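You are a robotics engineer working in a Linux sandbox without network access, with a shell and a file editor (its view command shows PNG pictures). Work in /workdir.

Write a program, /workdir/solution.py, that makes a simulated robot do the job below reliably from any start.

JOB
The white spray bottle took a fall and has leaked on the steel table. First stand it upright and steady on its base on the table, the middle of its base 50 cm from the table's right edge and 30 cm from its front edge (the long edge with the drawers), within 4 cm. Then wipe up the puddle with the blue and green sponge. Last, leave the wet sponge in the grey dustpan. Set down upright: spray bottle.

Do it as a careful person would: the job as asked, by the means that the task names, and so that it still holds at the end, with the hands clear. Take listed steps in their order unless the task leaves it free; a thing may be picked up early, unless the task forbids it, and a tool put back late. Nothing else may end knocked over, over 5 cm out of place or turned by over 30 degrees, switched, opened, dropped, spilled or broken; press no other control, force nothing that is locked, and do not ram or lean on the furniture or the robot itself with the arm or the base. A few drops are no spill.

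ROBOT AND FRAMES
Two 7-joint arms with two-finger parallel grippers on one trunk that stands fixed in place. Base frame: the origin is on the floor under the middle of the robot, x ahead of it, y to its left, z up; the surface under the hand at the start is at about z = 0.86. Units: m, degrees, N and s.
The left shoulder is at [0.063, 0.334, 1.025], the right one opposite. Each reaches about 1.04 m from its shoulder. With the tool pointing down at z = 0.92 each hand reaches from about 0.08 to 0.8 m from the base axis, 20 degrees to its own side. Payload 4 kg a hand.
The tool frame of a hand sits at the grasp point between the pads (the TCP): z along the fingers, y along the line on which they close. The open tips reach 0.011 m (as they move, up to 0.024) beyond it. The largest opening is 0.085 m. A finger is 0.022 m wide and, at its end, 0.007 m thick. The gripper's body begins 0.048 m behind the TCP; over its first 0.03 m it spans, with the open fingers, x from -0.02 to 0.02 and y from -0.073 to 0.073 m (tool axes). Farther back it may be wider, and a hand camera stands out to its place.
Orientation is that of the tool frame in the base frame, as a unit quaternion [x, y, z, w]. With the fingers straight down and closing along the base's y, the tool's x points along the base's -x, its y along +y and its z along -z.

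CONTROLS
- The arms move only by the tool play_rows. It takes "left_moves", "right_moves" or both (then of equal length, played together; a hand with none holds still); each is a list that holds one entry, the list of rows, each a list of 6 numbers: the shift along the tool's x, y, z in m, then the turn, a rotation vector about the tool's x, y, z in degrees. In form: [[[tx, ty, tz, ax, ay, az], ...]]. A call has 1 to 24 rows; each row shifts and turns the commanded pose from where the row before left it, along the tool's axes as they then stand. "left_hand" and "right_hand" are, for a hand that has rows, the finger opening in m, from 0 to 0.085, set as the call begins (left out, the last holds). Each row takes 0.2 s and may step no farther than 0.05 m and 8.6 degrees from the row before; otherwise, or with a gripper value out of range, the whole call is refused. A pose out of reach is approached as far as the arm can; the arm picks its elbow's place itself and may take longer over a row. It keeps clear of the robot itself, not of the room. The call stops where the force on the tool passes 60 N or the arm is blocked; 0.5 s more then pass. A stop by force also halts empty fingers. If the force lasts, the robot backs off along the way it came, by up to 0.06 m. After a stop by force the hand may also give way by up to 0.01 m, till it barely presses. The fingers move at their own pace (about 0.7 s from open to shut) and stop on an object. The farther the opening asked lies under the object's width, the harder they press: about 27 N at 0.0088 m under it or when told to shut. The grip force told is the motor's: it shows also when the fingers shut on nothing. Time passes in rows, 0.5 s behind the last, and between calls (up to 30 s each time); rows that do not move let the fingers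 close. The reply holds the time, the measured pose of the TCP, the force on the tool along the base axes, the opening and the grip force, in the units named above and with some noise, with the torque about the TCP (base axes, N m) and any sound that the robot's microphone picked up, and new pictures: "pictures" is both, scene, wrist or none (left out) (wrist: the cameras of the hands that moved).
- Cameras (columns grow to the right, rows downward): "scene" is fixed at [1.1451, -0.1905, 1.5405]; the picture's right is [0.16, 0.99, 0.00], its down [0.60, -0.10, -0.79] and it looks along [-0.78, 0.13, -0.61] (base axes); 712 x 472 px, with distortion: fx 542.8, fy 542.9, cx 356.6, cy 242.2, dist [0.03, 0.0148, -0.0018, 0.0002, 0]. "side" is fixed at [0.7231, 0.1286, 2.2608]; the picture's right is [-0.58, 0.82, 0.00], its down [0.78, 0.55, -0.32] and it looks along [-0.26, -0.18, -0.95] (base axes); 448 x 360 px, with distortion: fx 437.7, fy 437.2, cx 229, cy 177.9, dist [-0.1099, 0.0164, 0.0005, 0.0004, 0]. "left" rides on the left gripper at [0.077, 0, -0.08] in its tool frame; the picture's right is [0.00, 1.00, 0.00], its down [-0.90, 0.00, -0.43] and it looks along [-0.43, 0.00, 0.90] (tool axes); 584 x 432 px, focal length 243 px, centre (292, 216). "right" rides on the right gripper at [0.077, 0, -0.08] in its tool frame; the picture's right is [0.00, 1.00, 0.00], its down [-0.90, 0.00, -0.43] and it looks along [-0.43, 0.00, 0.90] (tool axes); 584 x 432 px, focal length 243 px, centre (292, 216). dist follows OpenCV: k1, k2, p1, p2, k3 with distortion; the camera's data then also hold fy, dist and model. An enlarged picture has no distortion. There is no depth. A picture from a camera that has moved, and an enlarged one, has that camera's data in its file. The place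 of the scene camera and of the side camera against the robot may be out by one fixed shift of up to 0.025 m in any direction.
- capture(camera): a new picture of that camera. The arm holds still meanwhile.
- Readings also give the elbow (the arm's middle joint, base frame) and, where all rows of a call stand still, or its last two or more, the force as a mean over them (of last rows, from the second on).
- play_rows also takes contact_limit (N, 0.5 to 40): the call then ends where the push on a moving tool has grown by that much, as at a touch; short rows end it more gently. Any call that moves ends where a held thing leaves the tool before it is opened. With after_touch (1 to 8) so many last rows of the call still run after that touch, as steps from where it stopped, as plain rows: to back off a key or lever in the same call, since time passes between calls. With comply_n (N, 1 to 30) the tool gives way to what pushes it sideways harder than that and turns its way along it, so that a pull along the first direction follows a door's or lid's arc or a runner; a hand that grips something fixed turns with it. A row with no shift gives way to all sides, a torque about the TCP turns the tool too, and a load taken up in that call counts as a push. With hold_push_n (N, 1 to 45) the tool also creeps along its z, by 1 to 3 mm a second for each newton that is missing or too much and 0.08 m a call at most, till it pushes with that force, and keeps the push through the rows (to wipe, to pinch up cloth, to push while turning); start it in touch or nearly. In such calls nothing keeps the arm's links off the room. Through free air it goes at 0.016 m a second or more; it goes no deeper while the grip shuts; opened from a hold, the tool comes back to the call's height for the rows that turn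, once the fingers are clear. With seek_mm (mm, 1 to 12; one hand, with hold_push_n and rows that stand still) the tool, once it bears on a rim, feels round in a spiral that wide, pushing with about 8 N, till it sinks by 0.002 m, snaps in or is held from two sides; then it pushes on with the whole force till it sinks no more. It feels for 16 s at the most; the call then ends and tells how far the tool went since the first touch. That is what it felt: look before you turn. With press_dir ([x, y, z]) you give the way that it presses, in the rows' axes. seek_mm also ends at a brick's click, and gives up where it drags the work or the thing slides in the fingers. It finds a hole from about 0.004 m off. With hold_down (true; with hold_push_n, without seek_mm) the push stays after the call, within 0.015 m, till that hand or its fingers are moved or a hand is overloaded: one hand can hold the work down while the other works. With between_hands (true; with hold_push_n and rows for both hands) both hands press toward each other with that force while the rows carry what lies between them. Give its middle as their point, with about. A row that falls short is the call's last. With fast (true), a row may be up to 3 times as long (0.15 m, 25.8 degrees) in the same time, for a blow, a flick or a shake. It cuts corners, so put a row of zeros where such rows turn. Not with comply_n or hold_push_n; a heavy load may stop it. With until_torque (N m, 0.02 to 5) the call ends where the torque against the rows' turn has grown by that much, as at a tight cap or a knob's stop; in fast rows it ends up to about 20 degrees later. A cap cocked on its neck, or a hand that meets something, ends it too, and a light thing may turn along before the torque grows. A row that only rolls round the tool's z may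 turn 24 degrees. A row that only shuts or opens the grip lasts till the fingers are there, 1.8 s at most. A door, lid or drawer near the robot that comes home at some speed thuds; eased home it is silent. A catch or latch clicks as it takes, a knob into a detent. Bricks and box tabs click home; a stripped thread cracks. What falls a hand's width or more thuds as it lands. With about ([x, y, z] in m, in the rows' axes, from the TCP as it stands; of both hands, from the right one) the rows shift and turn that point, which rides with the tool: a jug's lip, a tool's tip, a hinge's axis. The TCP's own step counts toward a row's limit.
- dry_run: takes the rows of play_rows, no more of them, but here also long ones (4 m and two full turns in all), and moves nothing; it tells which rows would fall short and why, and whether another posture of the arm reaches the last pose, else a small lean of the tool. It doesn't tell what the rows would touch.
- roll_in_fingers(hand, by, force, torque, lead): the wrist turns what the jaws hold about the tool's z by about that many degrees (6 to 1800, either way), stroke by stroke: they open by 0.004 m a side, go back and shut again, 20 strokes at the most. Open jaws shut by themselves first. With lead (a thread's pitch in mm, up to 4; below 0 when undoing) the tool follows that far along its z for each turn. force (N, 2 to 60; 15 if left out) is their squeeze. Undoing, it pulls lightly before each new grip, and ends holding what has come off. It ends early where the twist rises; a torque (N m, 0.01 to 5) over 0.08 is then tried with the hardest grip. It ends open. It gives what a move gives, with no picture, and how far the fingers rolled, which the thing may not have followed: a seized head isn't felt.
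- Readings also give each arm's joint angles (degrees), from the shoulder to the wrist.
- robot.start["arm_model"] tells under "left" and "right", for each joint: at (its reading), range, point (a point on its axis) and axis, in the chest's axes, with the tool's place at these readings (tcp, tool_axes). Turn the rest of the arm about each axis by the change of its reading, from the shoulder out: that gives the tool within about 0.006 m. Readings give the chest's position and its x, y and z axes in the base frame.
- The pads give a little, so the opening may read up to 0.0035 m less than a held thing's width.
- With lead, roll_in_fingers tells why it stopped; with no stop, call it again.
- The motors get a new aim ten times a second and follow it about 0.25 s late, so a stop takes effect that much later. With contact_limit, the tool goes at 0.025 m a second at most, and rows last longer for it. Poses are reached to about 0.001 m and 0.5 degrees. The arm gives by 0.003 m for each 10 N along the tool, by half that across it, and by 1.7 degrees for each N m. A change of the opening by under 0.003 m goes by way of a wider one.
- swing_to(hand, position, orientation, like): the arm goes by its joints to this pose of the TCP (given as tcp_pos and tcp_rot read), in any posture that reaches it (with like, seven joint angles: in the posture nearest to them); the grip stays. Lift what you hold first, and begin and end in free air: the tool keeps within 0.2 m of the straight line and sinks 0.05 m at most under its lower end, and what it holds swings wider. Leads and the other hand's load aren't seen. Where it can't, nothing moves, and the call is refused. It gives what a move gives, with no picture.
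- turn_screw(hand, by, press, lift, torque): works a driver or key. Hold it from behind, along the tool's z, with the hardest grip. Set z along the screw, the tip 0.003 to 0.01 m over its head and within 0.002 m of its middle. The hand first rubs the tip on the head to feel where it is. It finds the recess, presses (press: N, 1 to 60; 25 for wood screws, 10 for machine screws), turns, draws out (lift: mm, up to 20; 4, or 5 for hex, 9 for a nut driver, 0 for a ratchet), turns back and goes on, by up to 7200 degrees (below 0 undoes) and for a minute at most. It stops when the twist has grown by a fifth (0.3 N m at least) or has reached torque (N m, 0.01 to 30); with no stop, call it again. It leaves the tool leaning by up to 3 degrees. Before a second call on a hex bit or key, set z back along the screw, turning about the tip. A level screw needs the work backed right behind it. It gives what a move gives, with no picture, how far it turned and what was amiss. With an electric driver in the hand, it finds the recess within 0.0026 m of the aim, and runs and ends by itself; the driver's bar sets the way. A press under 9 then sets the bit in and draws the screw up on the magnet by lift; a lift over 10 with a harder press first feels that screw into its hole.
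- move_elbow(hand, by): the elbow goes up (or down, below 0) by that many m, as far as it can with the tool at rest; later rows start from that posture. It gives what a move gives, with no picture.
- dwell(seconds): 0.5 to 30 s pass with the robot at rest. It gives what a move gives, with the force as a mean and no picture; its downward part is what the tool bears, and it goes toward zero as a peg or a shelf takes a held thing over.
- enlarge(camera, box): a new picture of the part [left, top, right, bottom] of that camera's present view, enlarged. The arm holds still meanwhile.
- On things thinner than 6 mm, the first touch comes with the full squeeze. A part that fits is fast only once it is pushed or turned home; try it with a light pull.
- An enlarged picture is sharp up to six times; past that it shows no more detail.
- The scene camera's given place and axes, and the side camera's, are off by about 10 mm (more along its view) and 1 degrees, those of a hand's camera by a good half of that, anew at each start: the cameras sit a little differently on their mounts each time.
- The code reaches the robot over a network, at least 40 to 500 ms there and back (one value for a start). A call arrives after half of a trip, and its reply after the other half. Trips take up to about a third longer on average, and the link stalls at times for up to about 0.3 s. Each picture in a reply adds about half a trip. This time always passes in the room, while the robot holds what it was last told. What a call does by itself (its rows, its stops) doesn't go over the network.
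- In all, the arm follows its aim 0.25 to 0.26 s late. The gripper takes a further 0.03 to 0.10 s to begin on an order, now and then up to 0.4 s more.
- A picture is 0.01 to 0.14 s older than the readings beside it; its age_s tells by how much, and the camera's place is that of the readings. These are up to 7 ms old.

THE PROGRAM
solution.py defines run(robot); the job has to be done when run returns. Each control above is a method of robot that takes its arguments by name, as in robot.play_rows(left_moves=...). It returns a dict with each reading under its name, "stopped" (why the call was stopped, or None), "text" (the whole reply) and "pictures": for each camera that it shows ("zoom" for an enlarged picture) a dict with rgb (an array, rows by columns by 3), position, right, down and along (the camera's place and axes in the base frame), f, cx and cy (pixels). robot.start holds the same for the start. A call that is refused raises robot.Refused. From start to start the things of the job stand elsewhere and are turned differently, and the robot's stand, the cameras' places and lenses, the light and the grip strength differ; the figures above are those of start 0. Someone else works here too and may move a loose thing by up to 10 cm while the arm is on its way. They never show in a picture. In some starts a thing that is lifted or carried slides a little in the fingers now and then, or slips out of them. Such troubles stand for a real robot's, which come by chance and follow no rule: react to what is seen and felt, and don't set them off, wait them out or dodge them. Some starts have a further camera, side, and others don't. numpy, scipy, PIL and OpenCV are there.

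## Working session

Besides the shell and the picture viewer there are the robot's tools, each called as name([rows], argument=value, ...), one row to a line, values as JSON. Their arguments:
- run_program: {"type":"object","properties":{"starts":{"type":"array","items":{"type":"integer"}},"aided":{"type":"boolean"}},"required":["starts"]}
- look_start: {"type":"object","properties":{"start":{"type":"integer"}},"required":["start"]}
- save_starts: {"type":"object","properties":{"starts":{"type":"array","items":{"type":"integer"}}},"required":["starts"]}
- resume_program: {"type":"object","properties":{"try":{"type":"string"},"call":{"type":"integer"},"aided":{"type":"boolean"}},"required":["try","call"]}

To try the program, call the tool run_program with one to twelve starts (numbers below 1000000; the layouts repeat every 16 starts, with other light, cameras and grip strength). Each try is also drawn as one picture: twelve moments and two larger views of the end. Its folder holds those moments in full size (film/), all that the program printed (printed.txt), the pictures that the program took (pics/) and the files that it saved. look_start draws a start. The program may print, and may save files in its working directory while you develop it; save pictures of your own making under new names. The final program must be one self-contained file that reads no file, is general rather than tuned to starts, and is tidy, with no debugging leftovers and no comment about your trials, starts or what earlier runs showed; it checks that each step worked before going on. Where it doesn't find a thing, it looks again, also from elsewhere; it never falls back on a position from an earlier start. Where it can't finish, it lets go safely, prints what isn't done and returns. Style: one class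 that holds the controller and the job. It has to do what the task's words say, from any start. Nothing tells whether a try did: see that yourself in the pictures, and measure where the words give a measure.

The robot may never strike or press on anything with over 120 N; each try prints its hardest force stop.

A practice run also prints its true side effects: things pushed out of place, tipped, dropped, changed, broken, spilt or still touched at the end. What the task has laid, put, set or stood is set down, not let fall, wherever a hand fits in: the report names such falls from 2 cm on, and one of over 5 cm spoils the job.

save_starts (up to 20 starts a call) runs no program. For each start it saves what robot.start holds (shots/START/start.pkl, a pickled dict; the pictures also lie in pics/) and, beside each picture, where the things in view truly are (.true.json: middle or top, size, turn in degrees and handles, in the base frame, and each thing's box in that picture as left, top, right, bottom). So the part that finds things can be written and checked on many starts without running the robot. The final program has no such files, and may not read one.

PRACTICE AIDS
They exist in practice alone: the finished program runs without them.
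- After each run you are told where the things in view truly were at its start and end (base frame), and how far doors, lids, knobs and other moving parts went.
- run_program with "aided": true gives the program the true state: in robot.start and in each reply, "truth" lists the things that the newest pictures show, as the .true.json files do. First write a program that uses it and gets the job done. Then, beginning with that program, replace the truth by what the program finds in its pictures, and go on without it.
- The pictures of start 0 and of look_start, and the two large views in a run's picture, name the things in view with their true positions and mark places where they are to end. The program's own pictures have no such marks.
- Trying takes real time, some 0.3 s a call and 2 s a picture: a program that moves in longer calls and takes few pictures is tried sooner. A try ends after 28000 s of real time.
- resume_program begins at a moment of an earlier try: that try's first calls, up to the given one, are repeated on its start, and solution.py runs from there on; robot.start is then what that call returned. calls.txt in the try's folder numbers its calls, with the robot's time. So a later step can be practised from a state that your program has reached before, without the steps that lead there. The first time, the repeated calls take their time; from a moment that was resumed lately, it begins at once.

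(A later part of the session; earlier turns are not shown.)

```bash
cd /workdir; ls; ls runs; ls runs/007_start0; cat runs/007_start0/printed.txt | tail -30; wc -l dev/v_*.py; cat build.sh
```

```text
__pycache__
build.sh
dev
pics
runs
shots
solution.py
start0
viz
002_start0
003_start0
004_start0
007_start0
calls.txt
film
film.png
log.txt
pics
printed.txt
shots.pkl
solution.py
goal [0.512 0.002 0.86 ] bottle <standing [ 0.512 -0.004] 101.9 sc 2400.27 {1: -0. todo []
  186 dev/v_core.py
   58 dev/v_dev.py
  370 dev/v_find.py
  530 dev/v_job.py
 1144 total
cd /workdir
if [ "$1" = final ]; then cat dev/v_core.py dev/v_find.py dev/v_job.py > solution.py; else cat dev/v_core.py dev/v_find.py dev/v_job.py dev/v_dev.py $2 > solution.py; fi
python3 -m py_compile solution.py && wc -l solution.py
```

```bash
cd /workdir; cat dev/v_core.py
```

```text
"""Stand the fallen spray bottle up, wipe up its puddle and leave the sponge in the dustpan.

A hand's pose is (x, y, z, yaw, pitch). At yaw 0 and pitch 0 the fingers point down and the
camera is on the robot's side; pitch swings the fingers toward the camera's side. The fingers
always close along a level line.
"""
import itertools

import cv2
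import numpy as np
from scipy import ndimage
from scipy.spatial.transform import Rotation

TABLE_Z = 0.86
OPEN = 0.085
UP = np.array([0.0, 0.0, 1.0])


# ---------------------------------------------------------------- geometry

def heading(yaw):
    """The level unit vector at this many degrees from the base's x."""
    return np.array([np.cos(np.radians(yaw)), np.sin(np.radians(yaw)), 0.0])


def turn_z(yaw):
    c, s, _ = heading(yaw)
    return np.array([[c, -s, 0.0], [s, c, 0.0], [0.0, 0.0, 1.0]])


def tool_axes(yaw, pitch):
    c, s, _ = heading(pitch)
    return turn_z(yaw) @ np.array([[-c, 0.0, -s], [0.0, 1.0, 0.0], [s, 0.0, -c]])


def wrap(angle, low, period=360.0):
    return (angle - low) % period + low


def block(xs, ys, zs):
    return np.array(list(itertools.product(xs, ys, zs)), float)


def project(view, points):
    """Pixel coordinates (pixel middles at whole numbers) of points in the base frame."""
    local = (np.asarray(points, float) - view["position"]) @ view["axes"]
    depth = np.maximum(local[..., 2], 0.01)
    x, y = local[..., 0] / depth, local[..., 1] / depth
    if view["dist"] is not None:
        k1, k2, p1, p2, k3 = view["dist"]
        r = np.minimum(x * x + y * y, 1.5)
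        gain = 1 + r * (k1 + r * (k2 + r * k3))
        x, y = (x * gain + 2 * p1 * x * y + p2 * (r + 2 * x * x),
                y * gain + p1 * (r + 2 * y * y) + 2 * p2 * x * y)
    return np.stack([view["f"][0] * x, view["f"][1] * y], -1) + view["centre"] - 0.5


def on_plane(view, pixel, z):
    """Where the ray through a pixel meets the level plane at height z; None if it doesn't."""
    ray = (np.asarray(pixel, float) + 0.5 - view["centre"]) / view["f"]
    if view["dist"] is not None:
        ray = cv2.undistortPoints(ray.reshape(1, 1, 2), np.eye(3), view["dist"]).ravel()
    ray = view["axes"] @ np.append(ray, 1.0)
    reach = (z - view["position"][2]) / min(ray[2], -1e-6)
    return view["position"] + reach * ray if 0 < reach < 2 else None


def sample(image, pixels):
    """Bilinear values of an image at pixels (rows x columns x 2); zero outside it."""
    pixels = np.clip(pixels, -9, 9999).astype(np.float32)
    return cv2.remap(image, pixels[..., 0], pixels[..., 1], cv2.INTER_LINEAR)


def level_grid(middle, half, step, z, yaw=0.0):
    """A square of points on a level plane; its rows advance along the given yaw."""
    ticks = np.arange(-half, half + step / 2, step)
    return (np.array([middle[0], middle[1], z]) + ticks[:, None, None] * heading(yaw)
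            + ticks[None, :, None] * heading(yaw + 90))


def ramp(values, low, high):
    return np.clip((values - low) / (high - low), 0, 1).astype(np.float32)


def climb(score, start, steps, halvings):
    """Pattern search for the parameters with the highest score."""
    best, steps = np.array(start, float), np.array(steps, float)
    top = score(best)
    for _ in range(halvings):
        for _ in range(12):
            before = top
            for step in np.diag(steps):
                for trial in (best + step, best - step):
                    value = score(trial)
                    if value > top:
                        best, top = trial, value
                        break
            if top == before:
                break
        steps /= 2
    return best, top


# ---------------------------------------------------------------- pictures

def make_view(picture, shift=0.0):
    """A picture with its camera's data and its colour maps, each from 0 to 1."""
    rgb = picture["rgb"].astype(np.float32)
    high, low = rgb.max(2), rgb.min(2)
    neutral = (low > 70) & (high < 245) & (high - low < 0.25 * high)
    cast = np.median(rgb[neutral] / rgb[neutral][:, 1:2], 0) if neutral.sum() > 500 else 1.0
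    red, green, blue = np.moveaxis(cv2.GaussianBlur(rgb / cast, (0, 0), 0.6), 2, 0)
    greenness = (green - np.maximum(red, blue)) / (green + 20)
    dist = picture.get("dist")
    return {
        "position": np.array(picture["position"], float) + shift,
        "axes": np.column_stack([picture["right"], picture["down"], picture["along"]]),
        "f": np.array([picture["f"], picture.get("fy") or picture["f"]]),
        "centre": np.array([picture["cx"], picture["cy"]]),
        "dist": None if dist is None else np.array(dist, float),
        "light": np.log((red + green + blue) / 3 + 10),
        "warmth": (red - blue) / (np.maximum(red, blue) + 20),
        "green": ramp(greenness, 0.06, 0.22),
        "greenish": ramp(greenness, 0.02, 0.10),
        "blue": ramp((blue - red) / (blue + 20), 0.12, 0.30) * ramp(blue - green, 0, 8),
        "clear": np.ones(high.shape, np.float32),
    }


def hide(view, points):
    """Mark the part of a view that a known convex body covers."""
    if ((points - view["position"]) @ view["axes"][:, 2]).max() > 0.02:
        hull = cv2.convexHull(np.round(project(view, points)).astype(np.int32))
        cv2.fillConvexPoly(view["clear"], hull, 0.0)


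def gripper_blocks(gap):
    """Convex bodies, in the tool frame, that enclose the gripper as its camera sees it."""
    inner, tip = gap / 2 - 0.002, 0.013 + 0.16 * (OPEN - gap)
    bodies = [block((-0.03, 0.03), (-0.045, 0.045), (-0.085, -0.055))]
    for side in (-1, 1):
        pad = block((-0.013, 0.013), (side * inner, side * (inner + 0.012)), (tip, tip - 0.04))
        knuckle = block((-0.021, 0.021), (side * inner, side * (inner + 0.035)), (tip - 0.036,))
        root = block((-0.021, 0.021), (side * 0.008, side * 0.075), (-0.075,))
        bodies += [np.vstack([pad, knuckle]), np.vstack([knuckle, root])]
    return bodies


def pad_edges():
    """Pairs of points, lighter side first, across the edges of the open finger pads."""
    x, inner, outer, tip, heel, e = 0.0101, OPEN / 2, OPEN / 2 + 0.0076, 0.0105, -0.0244, 0.0006
    edges = [((x, inner + 0.0015, tip), (x, outer - 0.0015, tip), (e, 0, e), 8),
             ((x - 0.003, inner, tip + 0.001), (0.003 - x, inner, tip + 0.001), (0, -e, 0), 10),
             ((-x, inner, tip - 0.003), (-x, inner, -0.013), (0, -e, 0), 8),
             ((x, outer, tip - 0.001), (x, outer, tip - 0.007), (0, e, 0), 4),
             ((x, outer, tip - 0.016), (x, outer, heel + 0.003), (0, -e, 0), 6),
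             ((x, inner, tip - 0.003), (x, inner, heel + 0.002), (0, e, 0), 10),
             ((x, inner + 0.001, heel), (x, outer - 0.001, heel), (0, 0, e), 4)]
    pairs = np.concatenate([np.linspace(a, b, n)[:, None] + np.outer((1, -1), across)
                            for a, b, across, n in edges])
    return np.concatenate([pairs, pairs * (1, -1, 1)])


def camera_shift(shots):
    """How far a hand's camera sits from its given place (tool axes), told by the open pads.

    shots: (view, tool position, tool axes) for pictures taken with the fingers wide open.
    """
    pairs = pad_edges()

    def contrast(shifts):
        total = 0.0
        for view, position, axes in shots:
            points = (pairs.reshape(-1, 3) - shifts[:, None]) @ axes.T + position
            light = sample(view["light"], project(view, points))
            total = total + np.clip(light[:, 0::2] - light[:, 1::2], -0.5, 0.5).mean(1)
        return total / len(shots)

    shift = np.zeros(3)
    camera_axes = shots[0][2].T @ shots[0][0]["axes"]
    for half, count in ((0.014, 27), (0.0015, 9), (0.0004, 5)):
        ticks = np.linspace(-half, half, count)
        shifts = shift + block(ticks, ticks, 1.9 * ticks) @ camera_axes.T
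        scores = contrast(shifts)
        shift = shifts[scores.argmax()]
    return shift, scores.max()
```

```bash
cd /workdir; cat dev/v_find.py
```

```text
# ---------------------------------------------------------------- the bottle and the sponge

WHITE, GREEN, BLUE, BORDER, PRINTED, AROUND = range(1, 7)
BOTTLE_HALF_THICK = 0.028
GRIP_HEIGHT = 0.189
SPONGE_SIZE = np.array([0.09, 0.06, 0.032])


def oval(half_x, half_y, heights, power=2.0, angles=np.arange(0, 360, 30)):
    c, s = np.cos(np.radians(angles)), np.sin(np.radians(angles))
    x, y = np.sign(c) * abs(c) ** (2 / power), np.sign(s) * abs(s) ** (2 / power)
    return np.concatenate([np.column_stack([half_x * x, half_y * y, np.full(len(x), z)])
                           for z in heights])


def slab(outline, half_thick):
    return np.array([(x, y, z) for x, z in outline for y in (-half_thick, half_thick)])


def make_model(parts, rests):
    """parts: (colour, corners, facing) of convex solids, or of patches on the first solid.

    rests: for each way of resting, the axes and the origin's place at yaw 0.
    """
    ends = np.cumsum([len(corners) for _, corners, _ in parts])
    return {"points": np.concatenate([corners for _, corners, _ in parts]),
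            "parts": [(colour, slice(end - len(corners), end))
                      for (colour, corners, _), end in zip(parts, ends)],
            "middles": np.array([corners.mean(0) for _, corners, _ in parts]),
            "facing": np.array([facing or (0, 0, 0) for _, _, facing in parts], float),
            "rests": {name: (np.array(axes, float).T, np.array(origin) + TABLE_Z * UP)
                      for name, (axes, origin) in rests.items()}}


def bottle_model():
    """The origin is the middle of the base; x points along the nozzle, z up to the head.

    The place of a pose is that of the neck where it is gripped. Lying, its yaw points from the
    neck to the base; standing, it is the yaw of a hand that faces a flat side.
    """
    parts = [
        (WHITE, np.vstack([oval(0.053, 0.029, (0.004, 0.105), 2.4), oval(0.014, 0.014, (0.178,))]),
         None),
        (WHITE, oval(0.0135, 0.0135, (0.178, 0.207)), None),
        (GREEN, oval(0.016, 0.016, (0.207, 0.226)), None),
        (GREEN, oval(0.0105, 0.0105, (0.227, 0.239)), None),
        (WHITE, slab([(-0.036, 0.24), (0.01, 0.239), (0.044, 0.25), (0.043, 0.27),
                      (-0.026, 0.266)], 0.014), None),
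        (GREEN, block((0.045, 0.058), (-0.008, 0.008), (0.251, 0.267)), None),
        (GREEN, slab([(0.032, 0.244), (0.041, 0.246), (0.0465, 0.22), (0.039, 0.22)], 0.005), None),
        (GREEN, slab([(0.039, 0.22), (0.0465, 0.22), (0.044, 0.201), (0.038, 0.201)], 0.005), None)]
    label = [(BORDER, (33, 41), (0.015, 0.086)), (BORDER, (139, 147), (0.015, 0.086)),
             (PRINTED, (41, 90), (0.015, 0.078)), (PRINTED, (90, 139), (0.015, 0.078)),
             (BORDER, (41, 66), (0.078, 0.086)), (BORDER, (114, 139), (0.078, 0.086)),
             (PRINTED, (66, 114), (0.078, 0.086))]
    for side in (1, -1):
        for colour, (first, last), heights in label:
            patch = oval(0.053, 0.029, heights, 2.4, side * np.linspace(first, last, 3))
            parts.append((colour, patch, tuple(patch.mean(0) / (0.053 ** 2, 0.029 ** 2, np.inf))))
    lying = (GRIP_HEIGHT, 0, BOTTLE_HALF_THICK)
    return make_model(parts, {
        "lying": ([(0, 1, 0), (0, 0, -1), (-1, 0, 0)], lying),
        "lying, turned over": ([(0, -1, 0), (0, 0, 1), (-1, 0, 0)], lying),
        "standing": ([(0, 1, 0), (-1, 0, 0), (0, 0, 1)], (0, 0, 0))})


def sponge_model():
    """The origin is the sponge's middle. The yaw of a pose lies along its long side."""
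    x, y, z = SPONGE_SIZE / 2

    def layer(low, high):
        return np.vstack([block((-x, x), (0.005 - y, y - 0.005), (low, high)),
                          block((0.005 - x, x - 0.005), (-y, y), (low, high))])

    return make_model([(BLUE, layer(-z, z - 0.008), None), (GREEN, layer(z - 0.008, z), None)], {
        "flat": ([(1, 0, 0), (0, 1, 0), (0, 0, 1)], (0, 0, z)),
        "upside down": ([(1, 0, 0), (0, -1, 0), (0, 0, -1)], (0, 0, z)),
        "on edge": ([(1, 0, 0), (0, 0, 1), (0, -1, 0)], (0, 0, y))})


BOTTLE, SPONGE = bottle_model(), sponge_model()


def place_model(model, rest, pose):
    """The axes and the origin of a model that rests at (x, y, yaw)."""
    axes, origin = model["rests"][rest]
    turn = turn_z(pose[2])
    return turn @ axes, turn @ origin + (pose[0], pose[1], 0.0)


def paint(model, axes, origin, view):
    """The model's colours as this view would show them, and the window that they fill."""
    pixels = project(view, model["points"] @ axes.T + origin)
    size = view["clear"].shape[::-1]
    low = np.clip(np.floor(pixels.min(0)) - 5, 0, size).astype(int)
    high = np.clip(np.ceil(pixels.max(0)) + 6, 0, size).astype(int)
    canvas = np.zeros((high - low)[::-1], np.uint8)
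    if canvas.size:
        corners = np.round((np.clip(pixels, -2000, 2000) - low) * 16).astype(np.int32)
        to_eye = (view["position"] - origin) @ axes - model["middles"]
        is_patch = model["facing"].any(1)
        distance = np.linalg.norm(to_eye, axis=1)
        distance[is_patch] = distance[0] - 1e-6
        shown = ~is_patch | ((to_eye * model["facing"]).sum(1) > 0)
        for index in np.argsort(-distance, kind="stable"):
            if shown[index]:
                colour, span = model["parts"][index]
                cv2.fillConvexPoly(canvas, cv2.convexHull(corners[span]), colour, shift=4)
        canvas[(cv2.dilate(canvas, np.ones((9, 9), np.uint8)) > 0) & (canvas == 0)] = AROUND
    return canvas, (slice(low[1], high[1]), slice(low[0], high[0]))


def colour_evidence(view):
    """For each colour of a model, how much each pixel speaks for it."""
    green, blue, clear = view["green"], view["blue"], view["clear"]
    dark = 1 - ramp(view["light"], 3.9, 4.4)
    return {WHITE: -np.maximum(green, 0.3 * np.maximum(blue, dark)) * clear,
            GREEN: (2 * green - 1) * clear, BORDER: (2 * view["greenish"] - 1) * clear,
            BLUE: (2 * blue - 1) * clear, AROUND: -green * clear}


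def fit_model(model, views, seeds, keep=2):
    """The best fits, first to last, among seeds (rest, x, y, yaw) after refining them."""
    evidence = [colour_evidence(view) for view in views]
    colours = {colour for colour, _ in model["parts"]} - {PRINTED} | {AROUND}

    def score(rest, pose):
        total = 0.0
        for view, maps in zip(views, evidence):
            canvas, window = paint(model, *place_model(model, rest, pose), view)
            total += sum(maps[colour][window][canvas == colour].sum() for colour in colours)
        return total

    def describe(rest, pose, total):
        """Adds the share of each colour that is where it should be, and how much is in sight."""
        hits, seen = dict.fromkeys(colours, 0.0), dict.fromkeys(colours, 0.0)
        for view, maps in zip(views, evidence):
            canvas, window = paint(model, *place_model(model, rest, pose), view)
            for colour in colours:
                hits[colour] += maps[colour][window][canvas == colour].sum()
                seen[colour] += view["clear"][window][canvas == colour].sum()
        return {"rest": rest, "place": np.array([pose[0], pose[1], TABLE_Z]), "yaw": pose[2],
                "score": total, "seen": seen,
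                "match": {colour: hits[colour] / max(seen[colour], 1.0) for colour in colours}}

    ranked = sorted(seeds, key=lambda seed: -score(seed[0], seed[1:]))
    chosen = []
    for rest, *pose in ranked:
        twins = [other for other in chosen if other[0] == rest
                 and np.hypot(*np.subtract(other[1][:2], pose[:2])) < 0.03]
        if len(twins) < 2 and len(chosen) < 3 * keep:
            chosen.append((rest, pose))
    rough = [(rest, *climb(lambda p: score(rest, p), pose, (0.006, 0.006, 5), 2))
             for rest, pose in chosen]
    rough.sort(key=lambda fit: -fit[2])
    fine = [describe(rest, *climb(lambda p: score(rest, p), pose, (0.0015, 0.0015, 1.5), 3))
            for rest, pose, _ in rough[:keep]]
    return sorted(fine, key=lambda fit: -fit["score"])


def blob_middles(view, mask, z, least, most):
    """The places, at height z, of a mask's blobs with an area (m^2) within these bounds."""
    _, _, stats, middles = cv2.connectedComponentsWithStats(mask.astype(np.uint8))
    for area, middle in zip(stats[1:, cv2.CC_STAT_AREA], middles[1:]):
        point = on_plane(view, middle, z)
        if point is not None and area >= 12:
            depth = (point - view["position"]) @ view["axes"][:, 2]
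            if least < area * (depth / view["f"][0]) ** 2 < most:
                yield point


def looks_like_bottle(fit):
    match, seen = fit["match"], fit["seen"]
    label_agrees = match[BORDER] > -0.6 or (seen[BORDER] < 0.1 * seen[GREEN] and seen[GREEN] > 2000)
    return (match[GREEN] > 0.1 and seen[GREEN] > 100 and label_agrees
            and match[WHITE] > -0.1 and match[AROUND] > -0.15)


def find_bottle(views, allowed):
    """The bottle's pose, from its green collar, trigger, nozzle and label; None if not seen."""
    fits = []
    for rest, (axes, origin) in BOTTLE["rests"].items():
        collar, seeds = axes @ (0, 0, 0.22) + origin, []
        for view in views:
            mask = cv2.morphologyEx((view["green"] * view["clear"] > 0.5).astype(np.uint8),
                                    cv2.MORPH_OPEN, np.ones((3, 3), np.uint8))
            seeds += [(rest, *(point - turn_z(yaw) @ collar)[:2], yaw)
                      for point in blob_middles(view, mask, collar[2], 2.5e-4, 2e-3)
                      if allowed(point) for yaw in range(0, 360, 10)]
        fits += filter(looks_like_bottle, fit_model(BOTTLE, views, seeds))
    return max(fits, key=lambda fit: fit["score"], default=None)


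def find_sponge(views, allowed):
    """The sponge's pose; None if it isn't seen."""
    for rest, names, z, span in (("flat", ("green",), 0.032, 180),
                                 ("on edge", ("green", "blue"), 0.04, 360),
                                 ("upside down", ("blue",), 0.025, 180)):
        seeds = []
        for view in views:
            mask = sum(view[name] for name in names) * view["clear"] > 0.5
            mask = cv2.morphologyEx(mask.astype(np.uint8), cv2.MORPH_CLOSE, np.ones((3, 3), np.uint8))
            seeds += [(rest, point[0], point[1], yaw)
                      for point in blob_middles(view, mask, TABLE_Z + z, 1.5e-3, 1.5e-2)
                      if allowed(point) for yaw in range(0, span, 15)]
        for fit in fit_model(SPONGE, views, seeds):
            seen = fit["seen"]
            if (fit["score"] > 0.55 * (seen[GREEN] + seen[BLUE]) and seen[GREEN] > 40
                    and fit["match"][GREEN] > 0.1):
                return fit
    return None


# ---------------------------------------------------------------- the table, pan and puddle

def line_pairs(start, end, across, count):
    """Pairs of points on both sides of a line; the first of each lies toward `across`."""
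    return np.linspace(start, end, count)[:, None] + np.outer((1, -1), across)


def pair_steps(views, name, pairs, pose):
    """A map's differences across pairs of points placed at (x, y, yaw), and which are in sight."""
    points = pairs @ turn_z(pose[2]).T + (pose[0], pose[1], TABLE_Z)
    steps, seen = [], []
    for view in views:
        pixels = project(view, points)
        values = sample(view[name], pixels)
        steps.append(values[:, 0] - values[:, 1])
        seen.append(sample(view["clear"], pixels).min(1) > 0.99)
    return np.array(steps), np.array(seen)


def find_corner(views):
    """The table's front right corner, and the yaw of its right edge; None if not seen."""
    for view in views:
        bright = np.percentile(view["light"], 80)
        cool = 1 - ramp(view["warmth"], -0.2, -0.06)
        view["steel"] = ramp(view["light"], bright - 1.2, bright - 0.5) * (1 - cool)
    step, length, band, best = 0.005, 100, 5, (0.0, None)
    for yaw in range(-24, 25, 2):
        grid = level_grid((0.45, -0.25), 0.7, step, TABLE_Z, yaw)
        steel, seen = 0.0, 1e-6
        for view in views:
            pixels = project(view, grid)
            steel = steel + sample(view["steel"] * view["clear"], pixels)
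            seen = seen + sample(view["clear"], pixels)
        steel, known = steel / seen, seen > 0.5
        sides = []
        for axis in (0, 1):
            inside, outside = (np.roll(ndimage.uniform_filter1d(steel, band, axis), k, axis)
                               for k in (-3, 3))
            usable = np.roll(known, -6, axis) & np.roll(known, 6, axis)
            contrast = (inside - outside) * usable
            sides.append(ndimage.uniform_filter1d(contrast, length, 1 - axis, mode="constant",
                                                  origin=-(length // 2)))
        score = np.sqrt(np.maximum(sides[0], 0) * np.maximum(sides[1], 0))
        at = np.unravel_index(score.argmax(), score.shape)
        if score[at] > best[0]:
            best = (score[at], (*grid[at][:2], yaw))
    if best[0] < 0.25:
        return None
    corner, offsets, fits = np.array([*best[1][:2], TABLE_Z]), np.arange(-30, 31) / 1000, []
    for yaw in best[1][2] + np.arange(-4, 4.1, 0.25):
        place, total = corner.copy(), 0.0
        for inward, edge in ((heading(yaw), heading(yaw + 90)), (heading(yaw + 90), heading(yaw))):
            strip = (corner + offsets[:, None, None] * inward
                     + np.linspace(0.02, 0.55, 120)[None, :, None] * edge)
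            contrast = 0.0
            for view in views:
                pixels = project(view, strip)
                steel, seen = sample(view["steel"], pixels), sample(view["clear"], pixels) > 0.99
                contrast = contrast + ((steel[4:] - steel[:-4]) * seen[4:] * seen[:-4]).sum(1)
            place += offsets[2 + contrast.argmax()] * inward
            total += contrast.max()
        fits.append({"place": place, "yaw": yaw, "score": total})
    return max(fits, key=lambda fit: fit["score"])


PAN_BACK, PAN_LIP, PAN_FRONT, PAN_HALF_WIDTH, PAN_HEIGHT = -0.081, 0.087, 0.13, 0.12, 0.064


def pan_cues(e):
    """The dustpan's marks, x from the floor's middle to the lip: (pairs, kind, weight)."""
    w, z, rim = PAN_HALF_WIDTH, 0.003, 0.05

    def crosswise(x, height, across):
        return line_pairs((x, 0.012 - w, height), (x, w - 0.012, height), (across, 0, 0), 24)

    def mirrored(start, end, count):
        pairs = line_pairs(start, end, (0, e, 0), count)
        return np.concatenate([pairs, pairs * (1, -1, 1)])

    return [(crosswise(PAN_LIP, z, -e), "lighter", 1.0),
            (crosswise(PAN_FRONT, 0.001, e), "edge", 0.5),
            (mirrored((PAN_LIP + 0.005, w, z), (PAN_FRONT - 0.005, w, z), 6), "lighter", 0.4),
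            (crosswise(PAN_BACK - 0.002, rim, e), "edge", 0.3),
            (mirrored((PAN_BACK, w, rim), (PAN_LIP, w, 0.017), 12), "edge", 0.3),
            (crosswise((PAN_LIP + PAN_FRONT) / 2, z, 0.011), "even", 1.0),
            (crosswise(PAN_LIP - 0.03, z, 0.017), "even", 1.0)]


def pan_seeds(view):
    """Poses (x, y, yaw) at which a dark, even strip borders on an even, lighter floor."""
    step, seeds = 0.005, []
    grey = view["clear"] * (abs(view["warmth"]) < 0.18)
    for yaw in range(0, 360, 6):
        grid = level_grid((0.55, -0.15), 0.6, step, TABLE_Z + 0.003, yaw)
        pixels = project(view, grid)
        light, usable = sample(view["light"], pixels), sample(grey, pixels)
        far, floor, lip, tip, beyond = (np.roll(light, -k, 0) for k in (-10, -2, 2, 6, 11))
        cue = (np.clip(floor - lip, 0, 0.5) + 0.5 * np.minimum(abs(beyond - tip), 0.5)
               - 2 * np.minimum(abs(far - floor), 0.3) - 2 * np.minimum(abs(lip - tip), 0.3))
        cue *= np.roll(usable, 2, 0) * np.roll(usable, -6, 0) * (floor - lip > 0.2)
        cue = ndimage.uniform_filter(cue, (1, 44), mode="constant")
        for _ in range(2):
            row, column = np.unravel_index(cue.argmax(), cue.shape)
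            seeds.append((cue[row, column], *(grid[row, column] - PAN_LIP * heading(yaw))[:2], yaw))
            cue[max(row - 8, 0):row + 8, max(column - 30, 0):column + 30] = 0
    return [seed[1:] for seed in sorted(seeds, reverse=True)[:10]]


def find_pan(views, allowed):
    """The middle of the dustpan's floor and the yaw toward its lip; None if not seen."""
    def marks(cues, pose):
        values = []
        for pairs, kind, weight in cues:
            steps, seen = pair_steps(views, "light", pairs, pose)
            value = {"lighter": np.clip(steps / 0.45, -1, 1),
                     "edge": np.minimum(abs(steps) / 0.3, 1),
                     "even": -np.minimum(abs(steps) / 0.3, 1)}[kind]
            values.append(weight * (value * seen).sum() / max(seen.sum(), 0.5 * seen.size))
        return np.array(values)

    wide, narrow, fits = pan_cues(0.008), pan_cues(0.004), []
    for seed in [seed for view in views for seed in pan_seeds(view) if allowed(seed)]:
        fits.append(climb(lambda p: marks(wide, p).sum(), seed, (0.012, 0.012, 3), 2))
    for pose, _ in sorted(fits, key=lambda fit: -fit[1])[:3]:
        pose, total = climb(lambda p: marks(narrow, p).sum(), pose, (0.004, 0.004, 1), 2)
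        if total > 1.4 and marks(narrow, pose)[0] > 0.6 and allowed(pose):
            return {"place": np.array([pose[0], pose[1], TABLE_Z]), "yaw": pose[2],
                    "score": total, "marks": marks(narrow, pose)}
    return None


def stain_map(view, grid):
    """How much warmer in colour than the steel around it each point of the table looks."""
    pixels = project(view, grid)
    warmth, seen = sample(view["warmth"], pixels), sample(view["clear"], pixels) > 0.99
    steel = seen & (sample(view["light"], pixels) > 4.4) & (abs(warmth) < 0.15)
    return (warmth - (np.median(warmth[steel]) if steel.any() else 0.0)) * seen, seen


def find_puddle(views, middle, half, allowed):
    """The wet points of the table: an orange patch that lies flat, so that two views agree."""
    step = 0.002
    grid = level_grid(middle, half, step, TABLE_Z)
    maps = [stain_map(view, grid) for view in views]
    votes, seen = sum(stain > 0.12 for stain, _ in maps), sum(seen for _, seen in maps)
    patches, count = ndimage.label(ndimage.binary_closing(votes > 0, iterations=3))
    best = (0.0, None)
    for index, window in enumerate(ndimage.find_objects(patches), 1):
        patch = patches[window] == index
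        agreed = patch & (votes[window] >= np.maximum(2, seen[window] - 1))
        share, area = agreed.sum() / patch.sum(), agreed.sum() * step ** 2
        points = grid[window][ndimage.binary_fill_holes(patch)]
        if share > 0.45 and 8e-4 < area < 0.04 and share > best[0] and allowed(points.mean(0)):
            best = (share, points)
    return best[1]
```

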